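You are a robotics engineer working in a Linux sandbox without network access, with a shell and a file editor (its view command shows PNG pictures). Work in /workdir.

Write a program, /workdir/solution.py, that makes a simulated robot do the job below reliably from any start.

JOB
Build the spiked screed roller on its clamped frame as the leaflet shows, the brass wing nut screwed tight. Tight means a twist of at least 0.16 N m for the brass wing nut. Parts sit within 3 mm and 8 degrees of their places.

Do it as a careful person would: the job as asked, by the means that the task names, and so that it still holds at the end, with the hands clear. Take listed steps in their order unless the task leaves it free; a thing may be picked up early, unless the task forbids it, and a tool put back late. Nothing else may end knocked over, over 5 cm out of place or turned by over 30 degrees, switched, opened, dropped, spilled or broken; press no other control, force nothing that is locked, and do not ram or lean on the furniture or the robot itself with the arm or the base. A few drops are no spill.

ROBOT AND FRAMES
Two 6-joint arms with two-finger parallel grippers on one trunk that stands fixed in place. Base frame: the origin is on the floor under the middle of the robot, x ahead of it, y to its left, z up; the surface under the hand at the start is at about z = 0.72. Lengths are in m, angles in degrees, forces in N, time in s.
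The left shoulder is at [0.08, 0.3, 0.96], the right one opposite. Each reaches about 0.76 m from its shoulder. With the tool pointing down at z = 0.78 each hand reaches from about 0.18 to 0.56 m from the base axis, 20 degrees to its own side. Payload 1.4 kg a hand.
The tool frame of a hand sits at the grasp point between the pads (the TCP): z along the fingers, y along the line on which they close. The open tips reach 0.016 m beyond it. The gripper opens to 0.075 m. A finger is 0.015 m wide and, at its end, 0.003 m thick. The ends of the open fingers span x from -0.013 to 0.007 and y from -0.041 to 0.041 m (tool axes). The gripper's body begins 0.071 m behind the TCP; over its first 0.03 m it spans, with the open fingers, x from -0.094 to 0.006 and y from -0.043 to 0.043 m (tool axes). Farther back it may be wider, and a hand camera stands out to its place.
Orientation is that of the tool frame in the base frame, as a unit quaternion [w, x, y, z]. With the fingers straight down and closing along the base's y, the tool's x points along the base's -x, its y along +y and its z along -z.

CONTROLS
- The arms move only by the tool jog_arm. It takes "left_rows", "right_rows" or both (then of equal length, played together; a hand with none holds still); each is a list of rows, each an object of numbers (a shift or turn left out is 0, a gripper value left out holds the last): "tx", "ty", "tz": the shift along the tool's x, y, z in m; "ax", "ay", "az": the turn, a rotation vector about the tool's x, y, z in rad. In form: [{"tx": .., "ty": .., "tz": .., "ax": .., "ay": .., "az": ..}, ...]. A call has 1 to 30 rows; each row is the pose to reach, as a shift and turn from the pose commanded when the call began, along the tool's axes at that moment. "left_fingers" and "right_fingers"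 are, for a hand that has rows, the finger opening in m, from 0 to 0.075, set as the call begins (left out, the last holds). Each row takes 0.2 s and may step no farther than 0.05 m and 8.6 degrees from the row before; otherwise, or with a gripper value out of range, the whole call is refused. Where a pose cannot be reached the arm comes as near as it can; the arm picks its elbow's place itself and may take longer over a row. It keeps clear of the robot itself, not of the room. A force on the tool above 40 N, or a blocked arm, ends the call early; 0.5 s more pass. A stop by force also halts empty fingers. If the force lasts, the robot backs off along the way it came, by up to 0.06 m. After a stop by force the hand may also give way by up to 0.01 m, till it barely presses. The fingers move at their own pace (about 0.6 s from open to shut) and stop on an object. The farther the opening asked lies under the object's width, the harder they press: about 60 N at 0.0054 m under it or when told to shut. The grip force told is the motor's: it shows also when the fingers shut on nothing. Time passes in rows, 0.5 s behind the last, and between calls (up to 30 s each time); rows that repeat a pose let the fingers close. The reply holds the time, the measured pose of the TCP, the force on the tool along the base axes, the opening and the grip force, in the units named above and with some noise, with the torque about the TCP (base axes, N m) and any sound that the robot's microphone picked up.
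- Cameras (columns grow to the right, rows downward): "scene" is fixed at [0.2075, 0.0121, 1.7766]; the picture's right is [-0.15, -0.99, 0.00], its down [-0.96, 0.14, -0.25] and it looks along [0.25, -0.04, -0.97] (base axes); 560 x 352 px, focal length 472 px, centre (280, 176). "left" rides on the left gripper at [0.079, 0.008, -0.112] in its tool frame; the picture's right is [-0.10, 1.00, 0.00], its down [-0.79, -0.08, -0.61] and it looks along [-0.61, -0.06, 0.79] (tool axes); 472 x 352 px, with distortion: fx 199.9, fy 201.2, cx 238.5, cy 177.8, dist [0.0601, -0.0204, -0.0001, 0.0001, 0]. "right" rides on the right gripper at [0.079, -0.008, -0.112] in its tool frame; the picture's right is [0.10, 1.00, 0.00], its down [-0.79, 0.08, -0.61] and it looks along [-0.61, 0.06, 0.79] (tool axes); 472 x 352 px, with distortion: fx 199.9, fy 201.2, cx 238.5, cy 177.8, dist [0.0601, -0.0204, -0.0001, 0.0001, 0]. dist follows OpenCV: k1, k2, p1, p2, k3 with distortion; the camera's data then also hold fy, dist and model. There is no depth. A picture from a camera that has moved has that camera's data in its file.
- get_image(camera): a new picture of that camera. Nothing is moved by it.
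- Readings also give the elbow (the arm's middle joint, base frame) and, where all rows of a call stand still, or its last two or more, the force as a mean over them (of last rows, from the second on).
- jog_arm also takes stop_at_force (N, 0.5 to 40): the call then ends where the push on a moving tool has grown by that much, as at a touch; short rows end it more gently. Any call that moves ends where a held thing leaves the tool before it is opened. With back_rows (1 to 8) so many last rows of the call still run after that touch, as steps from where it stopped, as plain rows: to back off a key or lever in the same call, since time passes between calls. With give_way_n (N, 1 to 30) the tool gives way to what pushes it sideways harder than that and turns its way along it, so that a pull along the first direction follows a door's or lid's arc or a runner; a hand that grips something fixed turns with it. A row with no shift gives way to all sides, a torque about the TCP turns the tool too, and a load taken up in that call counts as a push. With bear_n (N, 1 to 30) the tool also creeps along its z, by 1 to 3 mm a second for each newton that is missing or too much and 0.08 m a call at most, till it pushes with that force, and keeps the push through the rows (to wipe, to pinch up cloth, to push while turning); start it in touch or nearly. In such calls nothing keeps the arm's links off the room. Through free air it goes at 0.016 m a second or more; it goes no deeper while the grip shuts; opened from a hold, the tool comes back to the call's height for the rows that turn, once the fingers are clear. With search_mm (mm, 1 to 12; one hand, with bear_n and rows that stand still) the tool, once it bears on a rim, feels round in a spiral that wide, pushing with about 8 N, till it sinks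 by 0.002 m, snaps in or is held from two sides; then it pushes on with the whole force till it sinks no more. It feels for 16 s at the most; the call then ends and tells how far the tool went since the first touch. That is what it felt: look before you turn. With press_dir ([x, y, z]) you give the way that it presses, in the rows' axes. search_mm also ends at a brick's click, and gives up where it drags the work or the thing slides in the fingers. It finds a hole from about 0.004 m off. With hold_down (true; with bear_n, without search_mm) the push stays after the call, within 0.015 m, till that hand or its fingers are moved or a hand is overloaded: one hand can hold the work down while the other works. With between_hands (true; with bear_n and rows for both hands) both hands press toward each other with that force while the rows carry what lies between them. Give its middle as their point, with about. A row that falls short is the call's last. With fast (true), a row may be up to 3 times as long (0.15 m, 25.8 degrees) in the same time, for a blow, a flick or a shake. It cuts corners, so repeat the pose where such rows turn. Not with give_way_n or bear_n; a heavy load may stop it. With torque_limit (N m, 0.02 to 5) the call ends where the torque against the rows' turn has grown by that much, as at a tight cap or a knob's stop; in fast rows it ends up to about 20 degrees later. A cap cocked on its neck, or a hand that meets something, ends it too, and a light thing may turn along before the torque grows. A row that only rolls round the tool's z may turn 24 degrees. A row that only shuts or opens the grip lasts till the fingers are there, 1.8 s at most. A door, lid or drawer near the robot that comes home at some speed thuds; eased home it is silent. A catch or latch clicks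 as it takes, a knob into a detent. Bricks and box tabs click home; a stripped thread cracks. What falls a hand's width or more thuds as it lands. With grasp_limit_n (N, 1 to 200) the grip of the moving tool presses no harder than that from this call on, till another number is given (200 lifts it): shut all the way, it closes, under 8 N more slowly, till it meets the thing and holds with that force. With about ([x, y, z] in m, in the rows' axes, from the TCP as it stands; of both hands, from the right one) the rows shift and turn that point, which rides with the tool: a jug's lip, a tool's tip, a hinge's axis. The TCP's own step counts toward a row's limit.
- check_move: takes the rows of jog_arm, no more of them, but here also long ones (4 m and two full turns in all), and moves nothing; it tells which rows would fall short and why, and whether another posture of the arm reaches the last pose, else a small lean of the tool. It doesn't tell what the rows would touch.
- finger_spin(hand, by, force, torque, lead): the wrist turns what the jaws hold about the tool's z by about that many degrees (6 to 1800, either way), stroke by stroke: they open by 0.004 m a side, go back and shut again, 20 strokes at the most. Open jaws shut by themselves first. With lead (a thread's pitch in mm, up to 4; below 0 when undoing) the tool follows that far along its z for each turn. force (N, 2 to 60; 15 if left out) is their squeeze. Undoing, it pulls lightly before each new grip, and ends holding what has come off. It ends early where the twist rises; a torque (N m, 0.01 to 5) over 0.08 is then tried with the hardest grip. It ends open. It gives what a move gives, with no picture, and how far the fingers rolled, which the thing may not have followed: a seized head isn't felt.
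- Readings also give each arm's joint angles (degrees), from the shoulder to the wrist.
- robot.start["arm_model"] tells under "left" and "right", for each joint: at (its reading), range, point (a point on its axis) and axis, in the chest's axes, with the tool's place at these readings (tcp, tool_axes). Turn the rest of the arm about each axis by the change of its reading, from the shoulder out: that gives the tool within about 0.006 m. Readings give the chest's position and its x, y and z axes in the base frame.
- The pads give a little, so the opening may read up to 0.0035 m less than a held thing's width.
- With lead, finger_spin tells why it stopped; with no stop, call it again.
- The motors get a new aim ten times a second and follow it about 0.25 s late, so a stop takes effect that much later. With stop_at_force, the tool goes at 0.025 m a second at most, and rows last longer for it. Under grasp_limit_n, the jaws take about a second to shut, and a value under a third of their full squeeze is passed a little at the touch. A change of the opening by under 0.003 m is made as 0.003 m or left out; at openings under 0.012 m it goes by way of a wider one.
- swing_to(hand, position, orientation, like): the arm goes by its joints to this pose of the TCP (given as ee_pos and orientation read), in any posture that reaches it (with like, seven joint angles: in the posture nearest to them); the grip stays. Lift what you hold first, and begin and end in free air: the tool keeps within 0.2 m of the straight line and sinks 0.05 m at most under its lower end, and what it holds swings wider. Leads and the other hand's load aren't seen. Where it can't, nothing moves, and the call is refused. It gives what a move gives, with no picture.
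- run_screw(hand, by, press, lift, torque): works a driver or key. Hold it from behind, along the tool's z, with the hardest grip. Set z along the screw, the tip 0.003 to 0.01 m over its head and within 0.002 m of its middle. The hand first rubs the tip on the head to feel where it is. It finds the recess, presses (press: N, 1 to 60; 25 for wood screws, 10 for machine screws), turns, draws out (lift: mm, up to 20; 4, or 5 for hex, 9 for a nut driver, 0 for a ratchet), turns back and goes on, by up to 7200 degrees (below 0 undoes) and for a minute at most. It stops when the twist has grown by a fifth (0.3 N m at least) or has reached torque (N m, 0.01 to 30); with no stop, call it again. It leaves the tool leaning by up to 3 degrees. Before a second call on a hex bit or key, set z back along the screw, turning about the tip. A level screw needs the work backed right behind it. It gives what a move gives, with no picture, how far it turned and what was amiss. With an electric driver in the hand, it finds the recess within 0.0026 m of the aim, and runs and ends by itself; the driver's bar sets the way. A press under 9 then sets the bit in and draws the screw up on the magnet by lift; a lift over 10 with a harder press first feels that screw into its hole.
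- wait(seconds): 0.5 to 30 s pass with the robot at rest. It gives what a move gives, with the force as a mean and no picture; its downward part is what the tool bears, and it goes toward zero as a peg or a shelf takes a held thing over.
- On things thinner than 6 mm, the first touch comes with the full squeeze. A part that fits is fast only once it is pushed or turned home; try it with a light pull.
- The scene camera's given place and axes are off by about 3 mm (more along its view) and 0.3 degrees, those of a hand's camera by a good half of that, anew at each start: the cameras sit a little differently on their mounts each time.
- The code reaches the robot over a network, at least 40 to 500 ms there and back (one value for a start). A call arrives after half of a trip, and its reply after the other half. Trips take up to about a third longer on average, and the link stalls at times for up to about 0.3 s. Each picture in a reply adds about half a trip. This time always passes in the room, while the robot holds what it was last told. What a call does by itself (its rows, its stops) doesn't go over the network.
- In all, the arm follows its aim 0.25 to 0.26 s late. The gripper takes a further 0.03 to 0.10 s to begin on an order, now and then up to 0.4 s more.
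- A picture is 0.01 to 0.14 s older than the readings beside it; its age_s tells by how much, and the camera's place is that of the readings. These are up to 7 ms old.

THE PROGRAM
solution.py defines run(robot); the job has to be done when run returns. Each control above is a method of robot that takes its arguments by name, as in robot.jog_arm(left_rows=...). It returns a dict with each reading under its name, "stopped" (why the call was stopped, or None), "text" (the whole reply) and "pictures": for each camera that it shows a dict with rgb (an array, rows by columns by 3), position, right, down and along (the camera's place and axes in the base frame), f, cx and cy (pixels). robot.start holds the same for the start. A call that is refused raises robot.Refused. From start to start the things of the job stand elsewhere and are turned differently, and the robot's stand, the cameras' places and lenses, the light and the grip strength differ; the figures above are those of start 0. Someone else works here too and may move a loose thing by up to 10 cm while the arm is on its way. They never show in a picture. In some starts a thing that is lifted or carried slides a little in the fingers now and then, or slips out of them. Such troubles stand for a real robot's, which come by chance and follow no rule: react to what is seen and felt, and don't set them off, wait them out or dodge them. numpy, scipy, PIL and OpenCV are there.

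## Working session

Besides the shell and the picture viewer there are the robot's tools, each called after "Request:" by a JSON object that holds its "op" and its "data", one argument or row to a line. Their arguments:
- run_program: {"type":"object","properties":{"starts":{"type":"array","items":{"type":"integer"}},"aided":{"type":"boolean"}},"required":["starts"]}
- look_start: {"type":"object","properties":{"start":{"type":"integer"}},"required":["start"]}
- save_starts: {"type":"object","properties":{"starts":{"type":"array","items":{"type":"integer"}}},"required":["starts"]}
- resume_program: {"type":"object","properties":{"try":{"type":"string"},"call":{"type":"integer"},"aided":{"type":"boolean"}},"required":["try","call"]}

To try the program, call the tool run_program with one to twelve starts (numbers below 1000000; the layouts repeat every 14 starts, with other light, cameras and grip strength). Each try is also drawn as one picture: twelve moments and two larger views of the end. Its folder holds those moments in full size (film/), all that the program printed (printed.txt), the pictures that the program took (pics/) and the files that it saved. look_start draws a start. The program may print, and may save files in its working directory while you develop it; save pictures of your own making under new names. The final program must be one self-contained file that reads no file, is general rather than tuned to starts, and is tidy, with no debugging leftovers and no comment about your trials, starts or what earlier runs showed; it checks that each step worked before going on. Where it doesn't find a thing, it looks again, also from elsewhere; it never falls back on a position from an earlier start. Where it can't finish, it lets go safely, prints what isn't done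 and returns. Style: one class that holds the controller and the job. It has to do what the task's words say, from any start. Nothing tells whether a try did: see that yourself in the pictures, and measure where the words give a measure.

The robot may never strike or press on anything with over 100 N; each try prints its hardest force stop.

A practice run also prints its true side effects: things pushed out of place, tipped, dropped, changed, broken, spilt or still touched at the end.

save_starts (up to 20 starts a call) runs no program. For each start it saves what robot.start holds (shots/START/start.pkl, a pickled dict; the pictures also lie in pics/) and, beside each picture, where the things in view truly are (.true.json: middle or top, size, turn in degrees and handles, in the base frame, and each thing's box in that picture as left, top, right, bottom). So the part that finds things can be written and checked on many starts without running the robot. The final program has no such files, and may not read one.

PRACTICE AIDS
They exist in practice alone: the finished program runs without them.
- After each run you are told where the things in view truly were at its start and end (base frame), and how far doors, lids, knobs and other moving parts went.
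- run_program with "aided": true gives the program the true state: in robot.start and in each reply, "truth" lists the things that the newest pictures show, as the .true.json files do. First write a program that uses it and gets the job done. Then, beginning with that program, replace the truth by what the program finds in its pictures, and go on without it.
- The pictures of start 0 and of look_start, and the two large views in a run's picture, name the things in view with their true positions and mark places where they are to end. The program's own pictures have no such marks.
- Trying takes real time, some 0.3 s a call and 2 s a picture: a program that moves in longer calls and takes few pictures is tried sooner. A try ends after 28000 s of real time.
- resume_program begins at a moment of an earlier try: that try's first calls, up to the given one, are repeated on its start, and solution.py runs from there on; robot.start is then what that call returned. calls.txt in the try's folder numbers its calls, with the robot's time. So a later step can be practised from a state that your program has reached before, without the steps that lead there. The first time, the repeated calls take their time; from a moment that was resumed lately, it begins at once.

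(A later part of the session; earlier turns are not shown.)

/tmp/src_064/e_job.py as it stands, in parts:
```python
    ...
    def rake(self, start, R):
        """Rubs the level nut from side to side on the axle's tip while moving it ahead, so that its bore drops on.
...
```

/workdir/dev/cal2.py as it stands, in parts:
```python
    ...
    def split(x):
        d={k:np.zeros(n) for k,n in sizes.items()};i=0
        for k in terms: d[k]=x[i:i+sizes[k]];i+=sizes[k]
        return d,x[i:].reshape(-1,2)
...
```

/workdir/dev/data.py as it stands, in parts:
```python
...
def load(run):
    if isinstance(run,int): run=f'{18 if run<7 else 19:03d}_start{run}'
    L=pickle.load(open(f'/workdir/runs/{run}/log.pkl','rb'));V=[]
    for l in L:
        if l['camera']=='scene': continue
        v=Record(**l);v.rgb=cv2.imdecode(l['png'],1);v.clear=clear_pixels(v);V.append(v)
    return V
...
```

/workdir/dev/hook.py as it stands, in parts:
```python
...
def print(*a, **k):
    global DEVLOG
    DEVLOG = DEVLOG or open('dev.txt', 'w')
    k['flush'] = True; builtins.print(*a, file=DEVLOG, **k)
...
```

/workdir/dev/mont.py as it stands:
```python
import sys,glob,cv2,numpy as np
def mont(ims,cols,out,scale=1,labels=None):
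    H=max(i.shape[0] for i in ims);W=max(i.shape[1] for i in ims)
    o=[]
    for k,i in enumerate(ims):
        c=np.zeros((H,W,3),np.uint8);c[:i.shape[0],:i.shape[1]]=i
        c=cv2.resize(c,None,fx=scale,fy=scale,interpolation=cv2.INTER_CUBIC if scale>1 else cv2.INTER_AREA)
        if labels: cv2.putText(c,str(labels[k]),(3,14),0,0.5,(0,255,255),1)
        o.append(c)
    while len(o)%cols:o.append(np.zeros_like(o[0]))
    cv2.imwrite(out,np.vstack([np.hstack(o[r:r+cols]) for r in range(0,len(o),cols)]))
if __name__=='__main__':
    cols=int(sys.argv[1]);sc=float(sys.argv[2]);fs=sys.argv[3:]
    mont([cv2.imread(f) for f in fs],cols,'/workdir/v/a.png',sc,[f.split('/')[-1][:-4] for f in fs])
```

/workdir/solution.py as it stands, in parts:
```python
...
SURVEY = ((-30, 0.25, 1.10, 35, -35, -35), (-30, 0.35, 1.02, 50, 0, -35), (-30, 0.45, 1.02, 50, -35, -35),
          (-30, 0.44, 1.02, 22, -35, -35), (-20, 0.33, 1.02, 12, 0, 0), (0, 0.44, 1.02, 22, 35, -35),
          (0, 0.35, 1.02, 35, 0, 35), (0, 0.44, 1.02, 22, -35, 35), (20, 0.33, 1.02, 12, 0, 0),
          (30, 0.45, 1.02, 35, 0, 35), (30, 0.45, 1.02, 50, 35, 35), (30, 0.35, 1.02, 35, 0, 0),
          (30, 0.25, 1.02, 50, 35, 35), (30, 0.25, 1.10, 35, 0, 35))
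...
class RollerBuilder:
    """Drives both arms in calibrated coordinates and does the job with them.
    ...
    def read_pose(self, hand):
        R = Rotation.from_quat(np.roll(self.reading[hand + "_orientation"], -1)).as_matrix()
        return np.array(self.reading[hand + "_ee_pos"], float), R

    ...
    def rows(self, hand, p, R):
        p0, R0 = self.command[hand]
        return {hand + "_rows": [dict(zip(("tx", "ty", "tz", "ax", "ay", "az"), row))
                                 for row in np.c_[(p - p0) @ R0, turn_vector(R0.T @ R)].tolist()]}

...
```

View /workdir/v/a.png

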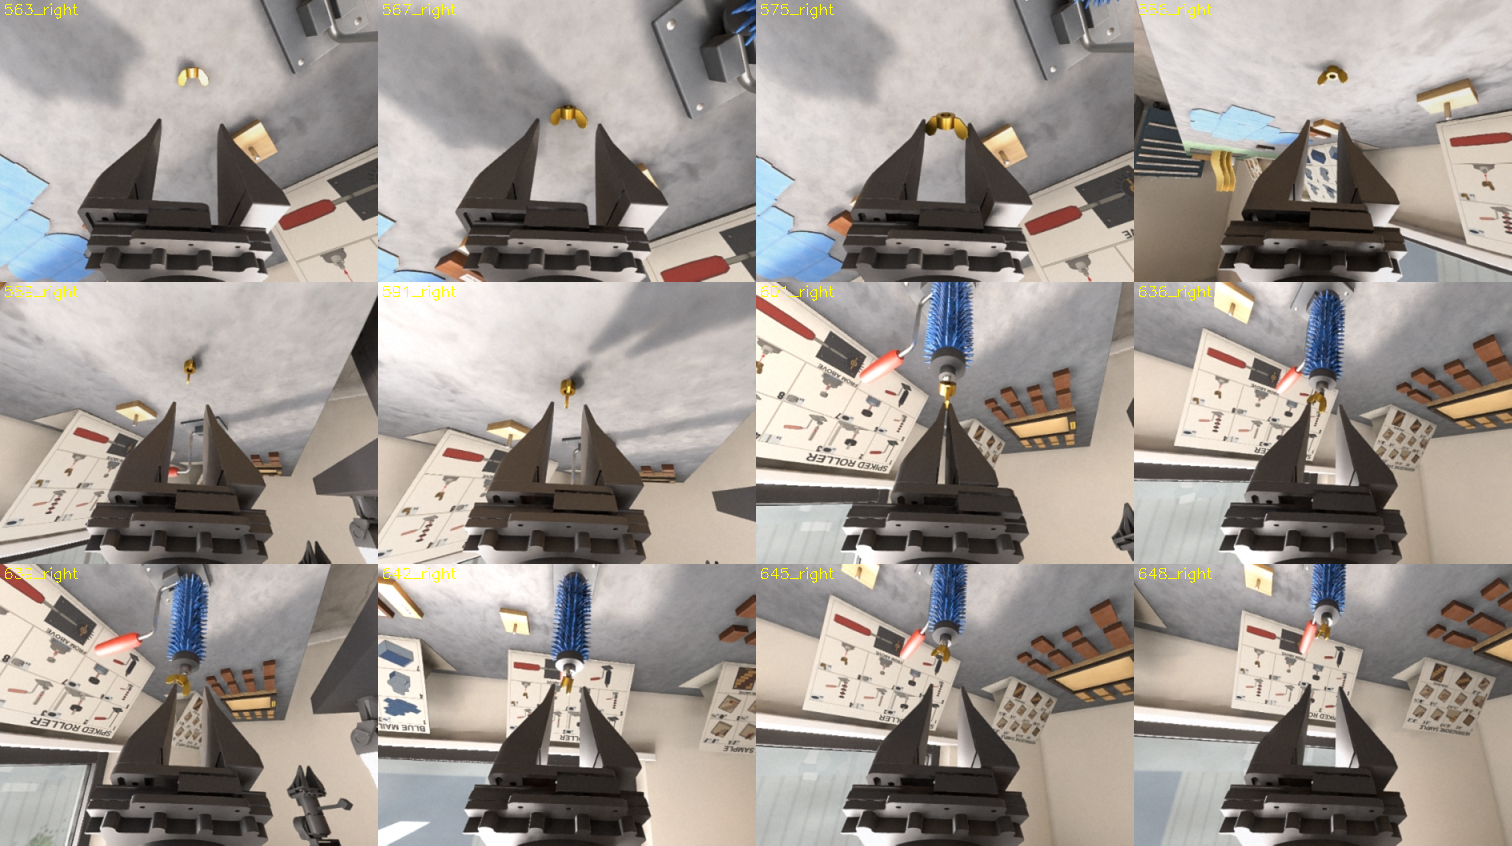

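```bash
cd /workdir/runs/064_start305/pics; cat > /tmp/crop.py <<'E'
import sys,cv2,json,numpy as np
sys.path.insert(0,'/workdir/dev')
from mont import mont
P=np.array(eval(sys.argv[1])); half=int(sys.argv[2]); cols=int(sys.argv[3]); sc=float(sys.argv[4]); ims=[];L=[]
for f in sys.argv[5:]:
    j=json.load(open(f[:-4]+'.json')); R=np.array([j['right'],j['down'],j['along']]); l=R@(P-np.array(j['position']))
    u,v=int(l[0]/l[2]*j['f']+j['cx']),int(l[1]/l[2]*j['f']+j['cy']); im=cv2.copyMakeBorder(cv2.imread(f),400,400,400,400,0)
    u,v=np.clip([u,v],-300,650); ims.append(im[v+400-half:v+400+half,u+400-half:u+400+half]); L.append(f.split('/')[-1][:-4])
mont(ims,cols,'/workdir/v/a.png',sc,L)
E
python /tmp/crop.py "[.408,-.1,.93]" 50 6 2.5 636_right.png 639_right.png 642_right.png 645_right.png 648_right.png 652_right.png 753_left.png 757_left.png 760_left.png 763_left.png 766_left.png 771_left.png 790_left.png 808_left.png 826_left.png 845_left.png 852_left.png 855_left.png 858_left.png 861_left.png 864_left.png; ls *.png | tail -18 | tr '\n' ' '
```

```text
913_right.png 916_right.png 919_right.png 922_right.png 925_right.png 928_right.png 931_right.png 934_right.png 937_right.png 940_right.png 943_right.png 946_right.png 949_right.png 955_right.png 966_right.png 971_right.png 984_right.png 996_right.png 
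```

View /workdir/v/a.png

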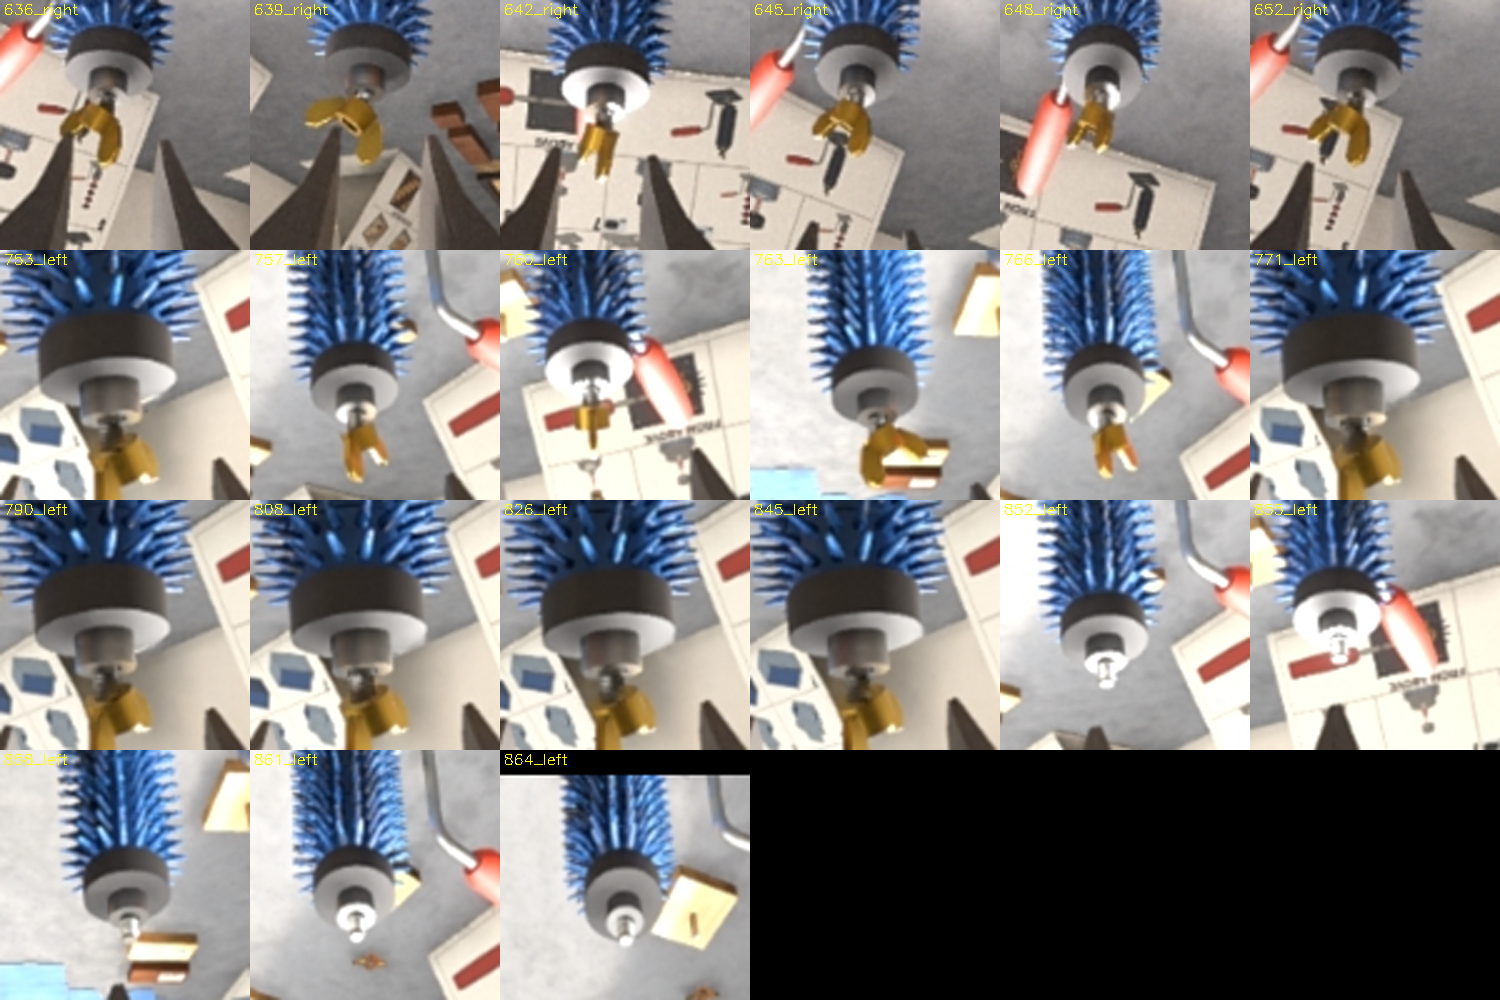

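```bash
cd /workdir; for s in 304 308; do echo == $s; python - <<E
import re
L=[l.split() for l in open('runs/064_start$s/calls.txt')]
ab=dict(jog_arm='j',get_image='I',check_move='c',swing_to='S',wait='w')
out=''
for l in L[125:]:
    out+=ab[l[3]] + ('(%s)'%l[0] if l[3]=='get_image' else '')
print(out)
E
ls runs/064_start$s/pics/*.png | xargs -n1 basename | sed 's/.png//;s/_left/L/;s/_right/R/' | tail -n +40 | tr '\n' ' '; echo; done
```

```text
== 304
SwI(128)SSwI(132)SwI(135)SwI(138)SwI(141)SwI(144)SjcjI(149)jI(151)jjjjjjjjcjjI(163)jjjjjjjjjjjjcjI(178)jcjI(182)jjI(185)jjjjjjjjcjjI(197)jjjjjjjjjjjjjjjjjjjjcjI(220)jcjI(224)jjI(227)jjjjjjjjcjjI(239)jjjjjjjjjjjjcjI(254)cjI(257)jI(259)jjcjI(264)cjI(267)jI(269)jjjjjjjjcjjI(281)jjjjjjjjjjjcjI(295)cjI(298)jjI(301)jjjjjjjjcjjI(313)jjjjjjjjjjjcjI(327)cjI(330)jjI(333)jjjjjcjjI(342)jjjjjjjjjjjjcjI(357)cjI(360)jjI(363)jjjjcjjI(371)jjjjjjjjjcjI(383)cjI(386)jI(388)jjjjjjjjcjjjI(401)jjjjjjjjjjcjI(414)cjjcjI(420)jI(422)jjjjjcjjI(431)jjjjjjjjjcjI(443)cjI(446)jjI(449)jjjjjjcjjI(459)jjjjjjjjjcjI(471)jcjI(475)jjI(478)jjjjjjcjjI(488)jjjjjjjjcjI(499)jcjI(503)jjI(506)jjjjjjcjjI(516)jjjjjjjjjjcjI(529)cjjccccccccccccjcjI(548)jI(550)jjjjjcjjjjjjjcjI(566)cjI(569)jjI(572)jjjjjjI(579)cjjjjjjjjcjI(591)jI(593)jjjjjcjjI(602)jjjjjjjjjjjjjjcjjjjjjjjcjI(628)jI(630)jjjjjjcjjI(640)jjjjjjjjjjjjjjjjjjjjjjjjjjjjjjjcjI(674)jcjjI(679)jjjjjjjjjjjjjjjjjjjjjjjjjjjjjjjjjjjjjjjjjjjjjjjjjjjjjjjjjjjjjjjjjjjjjjjjjjjjjjjjjjjjjjjjjjjjjjjjjjjjjjjjjjjjjjjjjjjjcjI(798)jcj
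140L 143L 146L 150L 154R 158R 161R 164R 168R 174R 176R 189R 206R 211R 214R 227R 253R 258R 261R 274R 290R 294R 296R 301R 304R 306R 319R 334R 337R 341R 353R 368R 371R 374R 384R 400R 403R 406R 415R 427R 431R 433R 446R 460R 466L 468L 478L 490L 493L 496L 507L 519L 523L 526L 537L 548L 552L 555L 566L 579L 599R 601R 617R 620R 624R 631R 643R 645R 654R 681R 683R 694R 729R 734R 858R 
== 308
SwI(128)SwI(131)SwI(134)SSwI(138)SwI(141)SwI(144)SwI(147)SwI(150)SjcjI(155)jjjI(159)jjjjjjcjjjI(170)jjjjjjjjjjjcjI(184)jcjI(188)jI(190)jjjjcjjI(198)jjjjjjjjjjjjjjcjI(215)jcjI(219)jI(221)jjjjjjjcjjI(232)jjjjjjjjjjcjI(245)cjI(248)jI(250)jjcjI(255)cjI(258)cjI(261)cjI(264)cjI(267)cjSwI(272)SwI(275)SwI(278)SwI(281)SwI(284)SwI(287)SwI(290)SwI(293)SwI(296)SwI(299)SwI(302)SwI(305)SwI(308)SwI(311)SSwI(315)SwI(318)SwI(321)SwI(324)SwI(327)SwI(330)SwI(333)SwI(336)SwI(339)SwI(342)SwI(345)SwI(348)SwI(351)SwI(354)SjcjI(359)jI(361)jjjjjcjjjI(371)jjjjjjjjjjcjI(384)cjI(387)jI(389)jjjjcjjI(397)jjjjjjjjjjjcjI(411)cjI(414)jjI(417)jjjjjjjcjjI(428)jjjjjjjjjjjcjI(442)cjI(445)jjI(448)jjjjcjI(455)jjjjjjjjjjjcjI(469)cjI(472)jjI(475)jjjjjjjjcjI(486)jjjjjjjjjjcjI(499)cjI(502)jjI(505)jjjjcjI(512)jjjjjjjjjjcjI(525)cjI(528)jI(530)jjjjjjjjcjI(541)jjjjjjjjjcjI(553)jcjI(557)jI(559)jjjjjjcjjI(569)jjjjjjjjjcjI(581)cjjcjI(587)jI(589)jjjjjcjI(597)jjjjjjjjjcjI(609)jcjI(613)jjI(616)jjjjcjjjjjjjjcjI(632)jI(634)jjjjjjjI(642)cjjjjjjjcjI(653)cjI(656)cjI(659)cjSwI(664)SwI(667)SwI(670)SwI(673)SwI(676)SwI(679)SwI(682)SwI(685)SwI(688)SwI(691)SwI(694)SwI(697)SSwI(701)SwI(704)SwI(707)SwI(710)SwI(713)SwI(716)SwI(719)SwI(722)SwI(725)SwI(728)SwI(731)SwI(734)SjcjI(739)jjI(742)jjjjjcjjI(751)jjjjjjjjjjjjjjjjjjjjjjjjjjjjjcjI(783)jcjjI(788)jjjjjjjjjjjjjjjjjjjjjjjjjjjjjjjjjjjjjjjjjjjjjjjjjjjjjjjjcjI(847)jcj
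137R 140R 145L 148L 151L 155L 159R 163R 166R 169R 173R 179R 183R 195R 211R 216R 218R 226R 246R 251R 253R 264R 279R 282R 284R 290R 293R 296R 299R 302R 308L 311L 314L 317L 320L 323L 326L 329L 333L 336L 339L 342L 345L 348L 352R 355R 359R 362R 365R 368R 371R 374R 377R 380R 384R 387R 390R 393R 399L 401L 411L 425L 428L 430L 439L 454L 457L 460L 471L 486L 489L 492L 499L 514L 517L 520L 532L 545L 548L 551L 559L 572L 575L 577L 589L 601L 605L 607L 618L 630L 637R 639R 647R 659R 663R 667R 683R 685R 693R 705R 708R 711R 716L 719L 722L 725L 728L 731L 734L 737L 740L 744L 747L 750L 754R 757R 760R 763R 766R 769R 772R 775R 778R 781R 784R 787R 793R 796R 805R 838R 843R 905R 
```

```bash
cd /workdir/runs; python /workdir/dev/mont.py 4 0.8 064_start308/pics/{282,284,290,667,683,685,693,705}_right.png 064_start304/pics/{645,654,681,694}_right.png; sed -n 248,256p 064_start308/calls.txt | tr '\n' ';'; echo;  sed -n 602,620p 064_start304/calls.txt | tr '\n' ';'; for f in 064_start308/pics/284_right 064_start304/pics/654_right; do cat $f.json; echo; done
```

```text
248 324.0 s get_image;249 325.3 s jog_arm;250 325.4 s get_image;251 326.9 s jog_arm;252 328.5 s jog_arm;253 328.7 s check_move;254 330.5 s jog_arm;255 330.6 s get_image;256 330.8 s check_move;
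602 824.2 s get_image;603 825.8 s jog_arm;604 826.7 s jog_arm;605 828.7 s jog_arm;606 829.6 s jog_arm;607 830.7 s jog_arm;608 831.8 s jog_arm;609 833.0 s jog_arm;610 834.3 s jog_arm;611 835.6 s jog_arm;612 836.9 s jog_arm;613 838.1 s jog_arm;614 839.6 s jog_arm;615 840.7 s jog_arm;616 842.4 s jog_arm;617 847.1 s check_move;618 850.4 s jog_arm;619 851.9 s jog_arm;620 852.8 s jog_arm;{"position": [0.2652, -0.2197, 0.7841], "right": [-0.9554, 0.2894, -0.0599], "down": [-0.0238, 0.1267, 0.9917], "along": [0.2945, 0.9488, -0.1142], "f": 199.9, "cx": 238.5, "cy": 177.8, "fy": 201.2, "dist": [0.0601, -0.0204, -0.0001, 0.0001, 0], "model": "radial", "age_s": 0.098}
{"position": [0.3641, -0.1282, 1.0017], "right": [-0.7881, 0.6156, -0.0024], "down": [0.0858, 0.1138, 0.9898], "along": [0.6095, 0.7799, -0.1425], "f": 199.9, "cx": 238.5, "cy": 177.8, "fy": 201.2, "dist": [0.0601, -0.0204, -0.0001, 0.0001, 0], "model": "radial", "age_s": 0.038}
```

View /workdir/v/a.png

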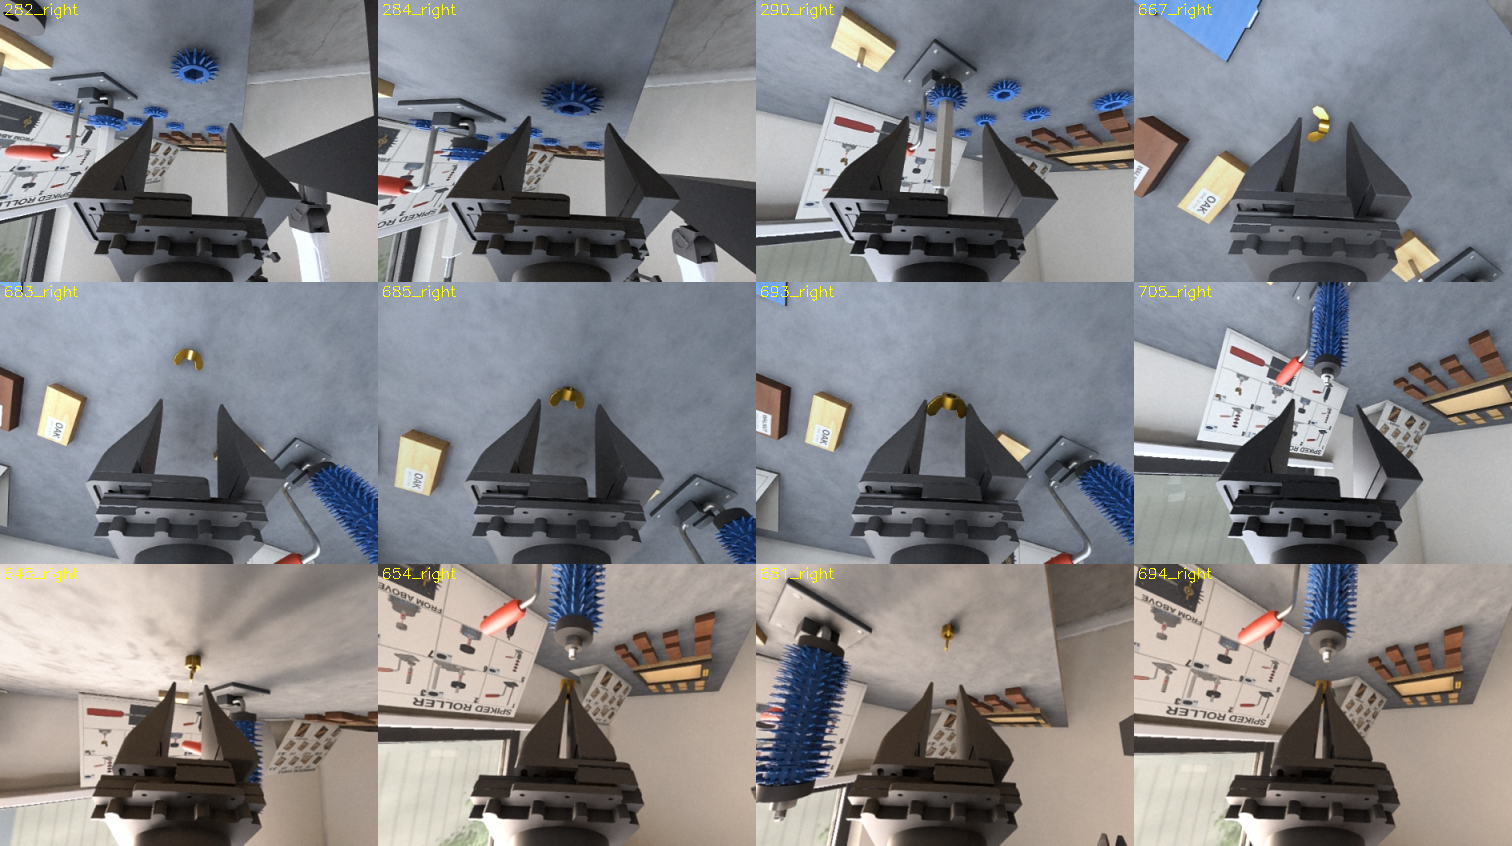

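```bash
cd /workdir; (cat src/*.py; cat <<'E'

def run(robot):
    np.set_printoptions(precision=3, suppress=True)
    b = RollerBuilder(robot); h = "right"
    print(robot.start["text"][:1500])
    def show(tag):
        r = b.reading; print(tag, r["stopped"], r[h+"_ee_pos"], r[h+"_ft_force"], r[h+"_moment"], r[h+"_joint angles"])
    p, R = b.command[h]
    def go(dzs):
        ps = np.array([p + dz * Z for dz in dzs]); b.reading = robot.jog_arm(**b.rows(h, ps, np.array([R] * len(ps))))
        b.command[h] = (ps[-1], R) if not b.reading["stopped"] else b.read_pose(h)
    for dz in (0.01, 0.02, 0.01, 0.005, 0.002, 0, -0.002, -0.004, -0.006, -0.008, -0.01, -0.012, -0.014):
        go([dz]); show(dz)
    robot.get_image(camera="right"); robot.get_image(camera="scene")
    for k in range(3):
        go([0, 0.015]); show("up"); go([0.007, -0.001, -0.010]); show("down")
E
) > solution.py
```

```text
(no output)
```

Request:
{"op": "resume_program", "data": {
  "try": "064_start308",
  "call": 251
}}

```text
start 308: the program ran to its end; ended at 344 s after 21 calls; force stops 1, the hardest at 40 N; side effects: none; picture: runs/065_start308/film.png
truly, at the start (base frame, m): six-sided core middle [0.508, -0.156, 0.798], turned -96.0 degrees; spike ring middle [0.308, -0.086, 0.728], turned 174.0 degrees; spike ring middle [0.394, -0.1, 0.728], turned -7.0 degrees; spike ring middle [0.439, 0.061, 0.728], turned -27.0 degrees; spike ring middle [0.443, 0.186, 0.728], turned -119.0 degrees; spike ring middle [0.33, 0.232, 0.728], turned 45.0 degrees; spike ring middle [0.539, 0.131, 0.728], turned -2.0 degrees; spike ring middle [0.633, 0.009, 0.728], turned 121.0 degrees; spike ring middle [0.645, 0.155, 0.728], turned -83.0 degrees; end disc middle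 [0.574, -0.259, 0.726], turned 6.0 degrees; end disc middle [0.433, -0.184, 0.726], turned 179.0 degrees; steel collar middle [0.424, -0.308, 0.725], turned -45.0 degrees; brass wing nut middle [0.434, -0.378, 0.728], turned 26.0 degrees; square walnut block middle [0.413, 0.342, 0.73], turned -91.0 degrees; short walnut block middle [0.343, 0.325, 0.73], turned -91.0 degrees; short walnut block middle [0.483, 0.325, 0.73], turned -89.0 degrees
truly, at the end (base frame, m): six-sided core middle [0.457, -0.05, 0.838], turned -109.0 degrees; spike ring middle [0.308, -0.086, 0.728], turned 174.0 degrees; spike ring middle [0.458, -0.05, 0.782], turned 11.0 degrees; spike ring middle [0.439, 0.061, 0.728], turned -27.0 degrees; spike ring middle [0.443, 0.186, 0.728], turned -119.0 degrees; spike ring middle [0.33, 0.232, 0.728], turned 45.0 degrees; spike ring middle [0.539, 0.131, 0.728], turned -2.0 degrees; spike ring middle [0.633, 0.009, 0.728], turned 121.0 degrees; spike ring middle [0.645, 0.155, 0.728], turned -83.0 degrees; end disc middle [0.458, -0.05, 0.768], turned 45.0 degrees; end disc middle [0.433, -0.184, 0.726], turned 179.0 degrees; steel collar middle [0.424, -0.308, 0.725], turned -45.0 degrees; brass wing nut middle [0.434, -0.378, 0.728], turned 26.0 degrees; peg block middle [0.505, -0.157, 0.74], turned -96.0 degrees; long walnut block middle [0.343, 0.445, 0.73], turned -90.0 degrees; long walnut block middle [0.413, 0.445, 0.73], turned -89.0 degrees
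truly, parts that move: blue mailer left inner wall turns from 90 (shut) to 0 (open) degrees: -0 at the start, -0 to -0 on the way, -0 at the end; blue mailer left front ear turns from 90 (shut) to 0 (open) degrees: -0 at the start, -0 to -0 on the way, -0 at the end; blue mailer left wall top turns from 90 (shut) to 0 (open) degrees: -0 at the start, -0 to -0 on the way, -0 at the end
 1.0, 0.0], [0.0, 0.0, 1.0]]
stops so far: 1, the hardest at 40 N
stopped in row 3 (right hand): the force on the tool passed its limit at 40 N (the readings are from after the stop); the commanded pose is now the measured one
0.01 None [0.3052, -0.0903, 0.7484] [0.6, 0.8, -4.0] [0.02, -0.03, -0.05] [30.5, 26.2, 0.0, 152.2, -36.9, 63.0, -28.9]
0.02 None [0.3037, -0.0896, 0.7573] [0.5, 0.4, -2.7] [0.06, -0.06, 0.04] [30.7, 23.2, 0.0, 152.3, -33.9, 63.0, -28.9]
0.01 None [0.3038, -0.0897, 0.7494] [-0.9, -0.8, 2.4] [-0.01, 0.0, -0.02] [30.7, 25.7, 0.0, 152.3, -36.4, 63.0, -28.9]
0.005 None [0.3034, -0.0905, 0.7443] [-0.6, 0.8, 1.9] [-0.03, 0.05, -0.02] [30.6, 27.3, 0.0, 152.3, -37.9, 63.0, -28.9]
0.002 None [0.3035, -0.0903, 0.7409] [-0.6, 0.0, 1.0] [0.02, -0.01, 0.04] [30.6, 28.3, 0.0, 152.2, -38.8, 63.0, -28.9]
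0 None [0.3038, -0.0902, 0.7387] [-0.4, -0.6, 1.9] [-0.01, 0.03, 0.01] [30.6, 29.0, 0.0, 152.1, -39.5, 63.0, -28.9]
-0.002 None [0.3038, -0.0898, 0.7382] [-1.4, -2.6, 4.2] [-0.07, 0.04, 0.01] [30.6, 29.2, 0.0, 152.1, -39.8, 63.0, -28.9]
-0.004 None [0.3035, -0.0899, 0.7381] [-2.3, -3.3, 7.9] [-0.07, 0.03, 0.04] [30.7, 29.3, 0.0, 152.1, -39.8, 63.0, -28.9]
-0.006 None [0.3036, -0.09, 0.7379] [-5.1, -5.4, 11.9] [-0.25, -0.32, -0.29] [30.5, 29.5, 0.0, 152.2, -40.0, 62.8, -28.9]
-0.008 None [0.3034, -0.0898, 0.7377] [-5.1, -7.5, 15.9] [-0.26, -0.17, -0.17] [30.5, 29.7, 0.0, 152.4, -40.8, 62.7, -28.8]
-0.01 None [0.3033, -0.09, 0.7376] [-4.3, -7.3, 16.1] [-0.09, 0.11, 0.06] [30.3, 29.9, 0.0, 152.7, -41.8, 62.4, -28.7]
-0.012 None [0.3037, -0.0898, 0.7374] [-8.4, -9.5, 21.8] [-0.31, -0.35, -0.28] [30.3, 30.1, 0.0, 152.8, -42.1, 62.4, -28.5]
-0.014 None [0.3037, -0.09, 0.7372] [-9.5, -11.7, 26.2] [-0.23, -0.2, -0.15] [30.1, 30.5, 0.0, 153.2, -43.4, 62.0, -28.5]
up None [0.3023, -0.09, 0.7528] [0.3, 0.3, -1.2] [0.09, -0.04, 0.04] [30.5, 24.7, 0.0, 152.5, -35.4, 62.6, -28.6]
down None [0.3031, -0.0897, 0.7376] [-8.0, -6.8, 19.1] [-0.37, -0.44, -0.37] [30.4, 29.9, 0.0, 152.7, -41.6, 62.4, -28.7]
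up None [0.3035, -0.089, 0.7528] [1.9, 0.3, -4.1] [0.01, 0.03, 0.02] [30.7, 24.8, 0.0, 152.2, -35.4, 62.8, -28.7]
down None [0.303, -0.0896, 0.7375] [-6.8, -7.0, 19.5] [-0.34, -0.46, -0.41] [30.4, 30.0, 0.0, 152.7, -41.7, 62.3, -28.8]
up None [0.3009, -0.0907, 0.7516] [0.7, 0.2, -2.4] [0.06, -0.02, 0.05] [30.6, 24.9, 0.0, 152.7, -35.8, 62.7, -28.7]
down None [0.3026, -0.0897, 0.7376] [-5.8, -7.3, 17.7] [-0.22, -0.29, -0.16] [30.5, 29.9, 0.0, 152.9, -41.9, 62.4, -28.7]
```

```bash
cd /workdir; cat src/*.py > solution.py; cat > dev/seq.py <<'E'
import sys,glob,os
d=sys.argv[1]; a=int(sys.argv[2]) if len(sys.argv)>2 else 0
L=[l.split() for l in open(d+'/calls.txt')]
P=sorted(glob.glob(d+'/pics/*.png'),key=lambda f:int(os.path.basename(f).split('_')[0])); P=[p for p in P if not os.path.basename(p).startswith('000_')]
ab=dict(jog_arm='j',get_image='I',check_move='c',swing_to='S',wait='w'); out=''; k=0
for l in L:
    s=ab[l[3]]
    if s=='I':
        n,h=os.path.basename(P[k])[:-4].split('_'); k+=1; s='[%s:%s%s %.0fs]'%(l[0],n,h[0].upper(),float(l[1]))
    if int(l[0])>=a: out+=s
import re
print(re.sub(r'(S+w\[[^\]]*\])+',' SURVEY ',out))
E
python dev/seq.py runs/064_start306 530
```

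```text
[530:582L 851s]jjjjjjjjjcjj[543:596L 885s]jjjjjjjjjjjjjcj[559:613L 922s]jcj[563:617L 957s]jjjjjjjjcj[574:629L 976s]cj[577:632L 979s]jj[580:635L 982s]jjjjjjjjcjj[592:647L 998s]jjjjjjjcj[602:658L 1015s]cjjcj[608:664R 1032s]jjjjjjjjjjjcj[622:678R 1056s]jcj[626:683R 1067s]jjjjjjjjjjjcj[640:697R 1094s]jcj[644:701R 1108s]jjjjjjjjjjjcj[658:716R 1133s]jcj[662:720R 1144s]jjjjjjjjjjjcj[676:734R 1183s]jcj[680:739R 1197s]jjjjjjjjjjjcj[694:753R 1235s]jcj[698:757R 1252s]jjjjjjjjjjjcj[712:772R 1290s]jcj[716:776R 1305s]jjjjjjjjjjjcj[730:791R 1345s]jcj[734:795R 1352s]cj[737:798R 1355s]cj[740:801R 1358s]cj[743:804R 1361s]cj[746:807R 1363s]cj SURVEY Sjcj[835:898R 1474s]jjjjjjjcj[845:908R 1504s]jcj[849:912R 1525s]j[851:914R 1527s]jjjjjcccccccccccccccccjjjjjjjcjjcccccjjcj[893:957R 1608s]jjjjjjjjjjcjccccccccjcj[917:982L 1671s]jccccccccjcj[930:995L 1710s]jjjjjjjjjccccjcj[947:1013L 1762s]cjjcjj[954:1020R 1807s]jjjjjjjjcjjcj[968:1035L 1868s]jcj[972:1039L 1905s]jjj[976:1043L 1909s]jjjjjjj[984:1051L 1920s]cjjjjjjjcj[995:1063L 1972s]jj[998:1066L 1976s]jjjjjcjj[1007:1075L 1988s]jjjjjjjjjjjjjjjjjjjjjjjjjjjjjjcj[1040:1108L 2041s]jcjj[1045:1113L 2047s]jjjjjjjjjjjjjjjjjjjjjjjjjjjjjjjjjjjjjjjjjjjjjjjjjjjjjjjjjjjjjjjjjjjjjjjjjjjjjjjjjjjjjjjjjjjjjjjjjjjjjjjjjjjjjjjjjjjjjjjjjjjjcj[1172:1243L 2368s]jcj
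```

```bash
cd /workdir/runs/064_start306/pics; python /workdir/dev/mont.py 5 0.64 664_right.png 678_right.png 683_right.png 697_right.png 701_right.png 716_right.png 720_right.png 734_right.png 739_right.png 753_right.png 757_right.png 772_right.png 776_right.png 791_right.png 898_right.png 908_right.png 912_right.png 914_right.png 957_right.png 982_left.png 995_left.png 1013_left.png 1020_right.png 1035_left.png 1039_left.png
```

```text
(no output)
```

View /workdir/v/a.png

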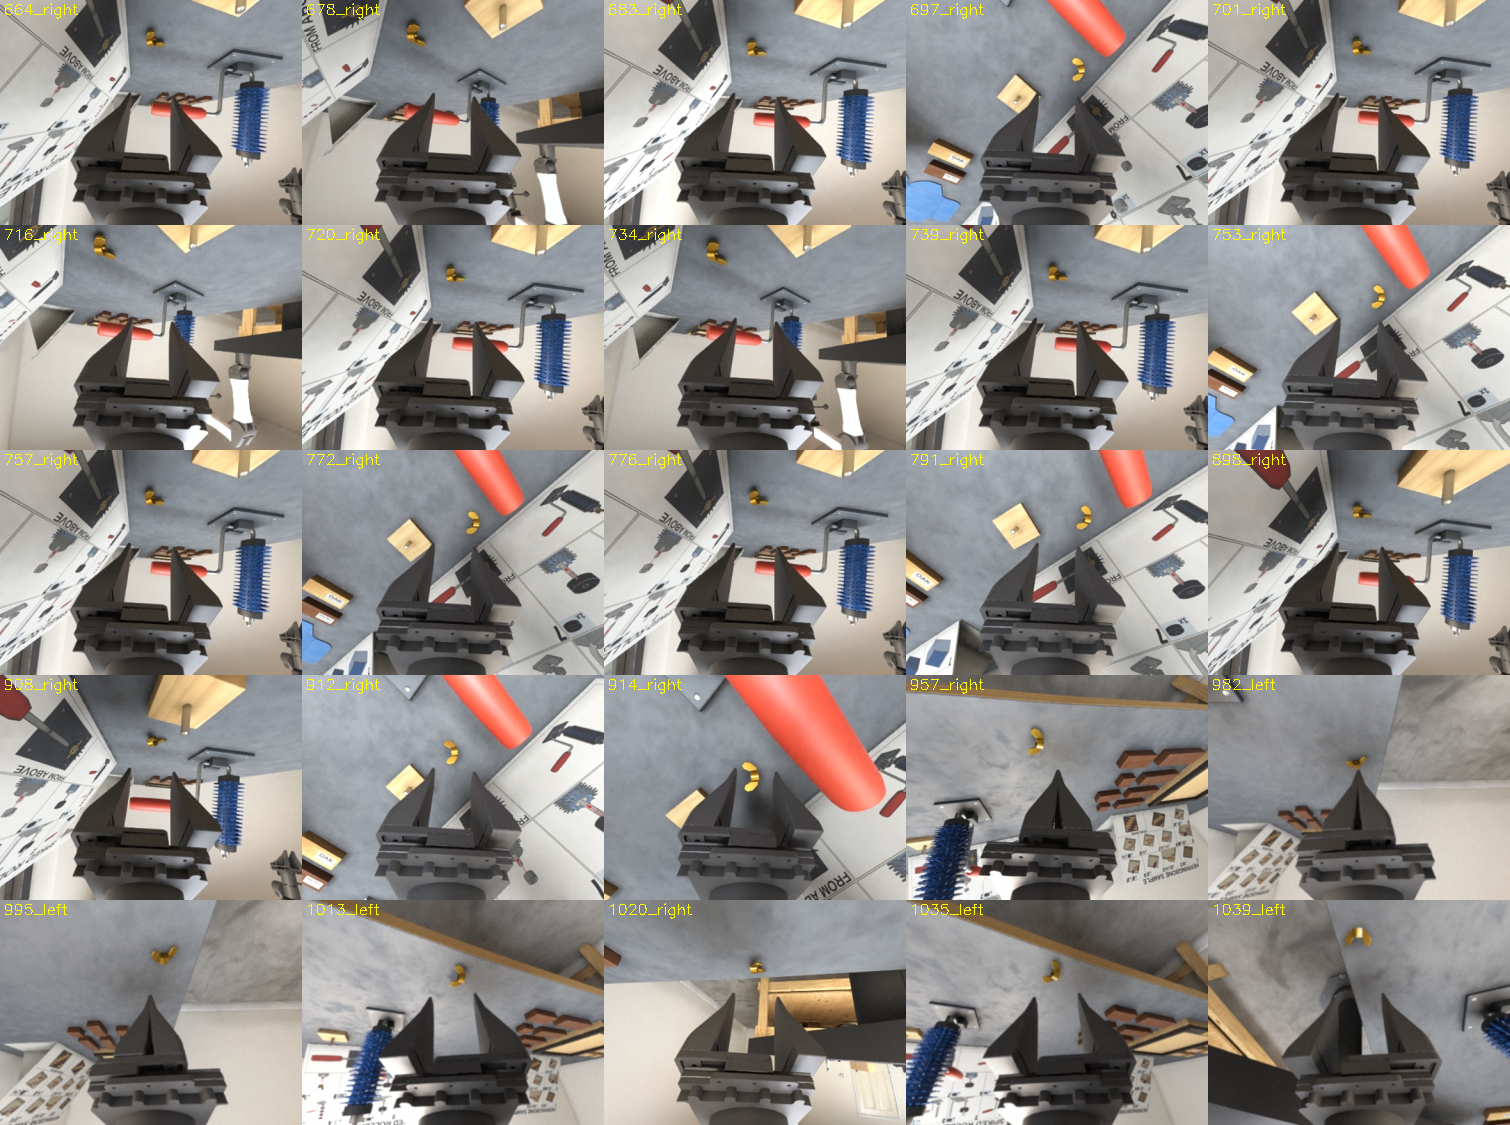

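```bash
cd /workdir
cat dev/tail2.py dev/tail7.py; cat dev/data.py | head -40
```

```text
def run(robot):
    b = Dev(Spy(robot)); b.restore(STATE)
    try: b.build()
    except BaseException: print(traceback.format_exc())
    b.dump(); print('END built', len(b.built), 'tight', b.tight, 'cpu %.0f' % time.process_time())
def run(robot):
    b = Dev(Spy(robot)); b.restore(STATE); b.chance = np.random.default_rng(int(time.time())); b.errors.pop('scene', 0)
    try: b.fetch(ORDER[len(b.built)])
    except Exception: print(traceback.format_exc())
    b.dump(); print('END built', len(b.built), 'cpu %.0f' % time.process_time())
import sys,glob,pickle,os;sys.path[:0]=['/workdir/dev']
os.environ.setdefault('OMP_NUM_THREADS','1')
exec(''.join(open(f).read() for f in sorted(glob.glob('/workdir/src/*.py'))))
from mont import mont
np.set_printoptions(precision=2,suppress=True,linewidth=170)
def load(run):
    if isinstance(run,int): run=f'{18 if run<7 else 19:03d}_start{run}'
    L=pickle.load(open(f'/workdir/runs/{run}/log.pkl','rb'));V=[]
    for l in L:
        if l['camera']=='scene': continue
        v=Record(**l);v.rgb=cv2.imdecode(l['png'],1);v.clear=clear_pixels(v);V.append(v)
    return V
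def things(V,name):
    return sorted({(tuple(t['centre']),t.get('yaw',0)) for v in V for t in v.truth or [] if t['name'].endswith(name)})
def bgr(v): return np.ascontiguousarray(v.rgb[...,::-1])
def draw(v,items,centre=None,size=60,zoom=5,flip=True):
    c=project(v,items[0][1] if centre is None else centre);x0,y0=int(c[0])-size//2,int(c[1])-size//2
    im=cv2.warpAffine(bgr(v),np.array([[zoom,0,-zoom*x0+(zoom-1)/2],[0,zoom,-zoom*y0+(zoom-1)/2]],float),(size*zoom,size*zoom),flags=cv2.INTER_CUBIC)
    for g,p,R in [(g,p,R) for shape,p,R in items for g in shape]:
        pts,n=outline(v,g.pieces,p,R);uv=project(v,pts@R.T+p)
        if not len(uv): continue
        for u,ok in zip(uv,sample(v.clear,uv[None])[0]): cv2.circle(im,tuple(np.round((u-[x0,y0])*zoom+(zoom-1)/2).astype(int).tolist()),0 if zoom<4 else 1,(0,255,0) if ok>.5 else (0,0,255),-1)
    return np.ascontiguousarray(im[::-1,::-1]) if flip and v.camera!='scene' else im
def offline(V):
    b=RollerBuilder.__new__(RollerBuilder);b.errors={"left": ERROR_MEAN.copy(), "right": ERROR_MEAN.copy()};b.hand=b.held=b.frame=b.leaflet=b.block=None;b.loose=[];b.built=[];b.key_yaw=0.;b.misses=0;b.chance=np.random.default_rng(0);b.cleared=.3;b.searches=0;b.aim=dict(PARKED);b.command=dict(PARKED);b.lead={h:np.zeros(3) for h in HANDS};b.reading={h+'_gripper_width':.075 for h in HANDS}
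    for v in V: b.place_camera(v)
    return b
def calibrated(i):
    V=load(i);b=offline(V);b.errors,b.marks=pickle.load(open(f'/tmp/cal{i}.pkl','rb'))[:2]
    for v in V: b.place_camera(v)
    return b,V
def state(run,n):
    b=RollerBuilder.__new__(RollerBuilder);vars(b).update(pickle.load(open(f'/workdir/runs/{run}/state_{n}.pkl','rb')));b.reading={h+'_gripper_width':.05 for h in HANDS};return b
```

Request:
{"op": "save_starts", "data": {
  "starts": [305,306]
}}

```text
shots/305: start.pkl, pics/000_scene.true.json, pics/000_right.true.json, pics/000_left.true.json
shots/306: start.pkl, pics/000_scene.true.json, pics/000_right.true.json, pics/000_left.true.json
```

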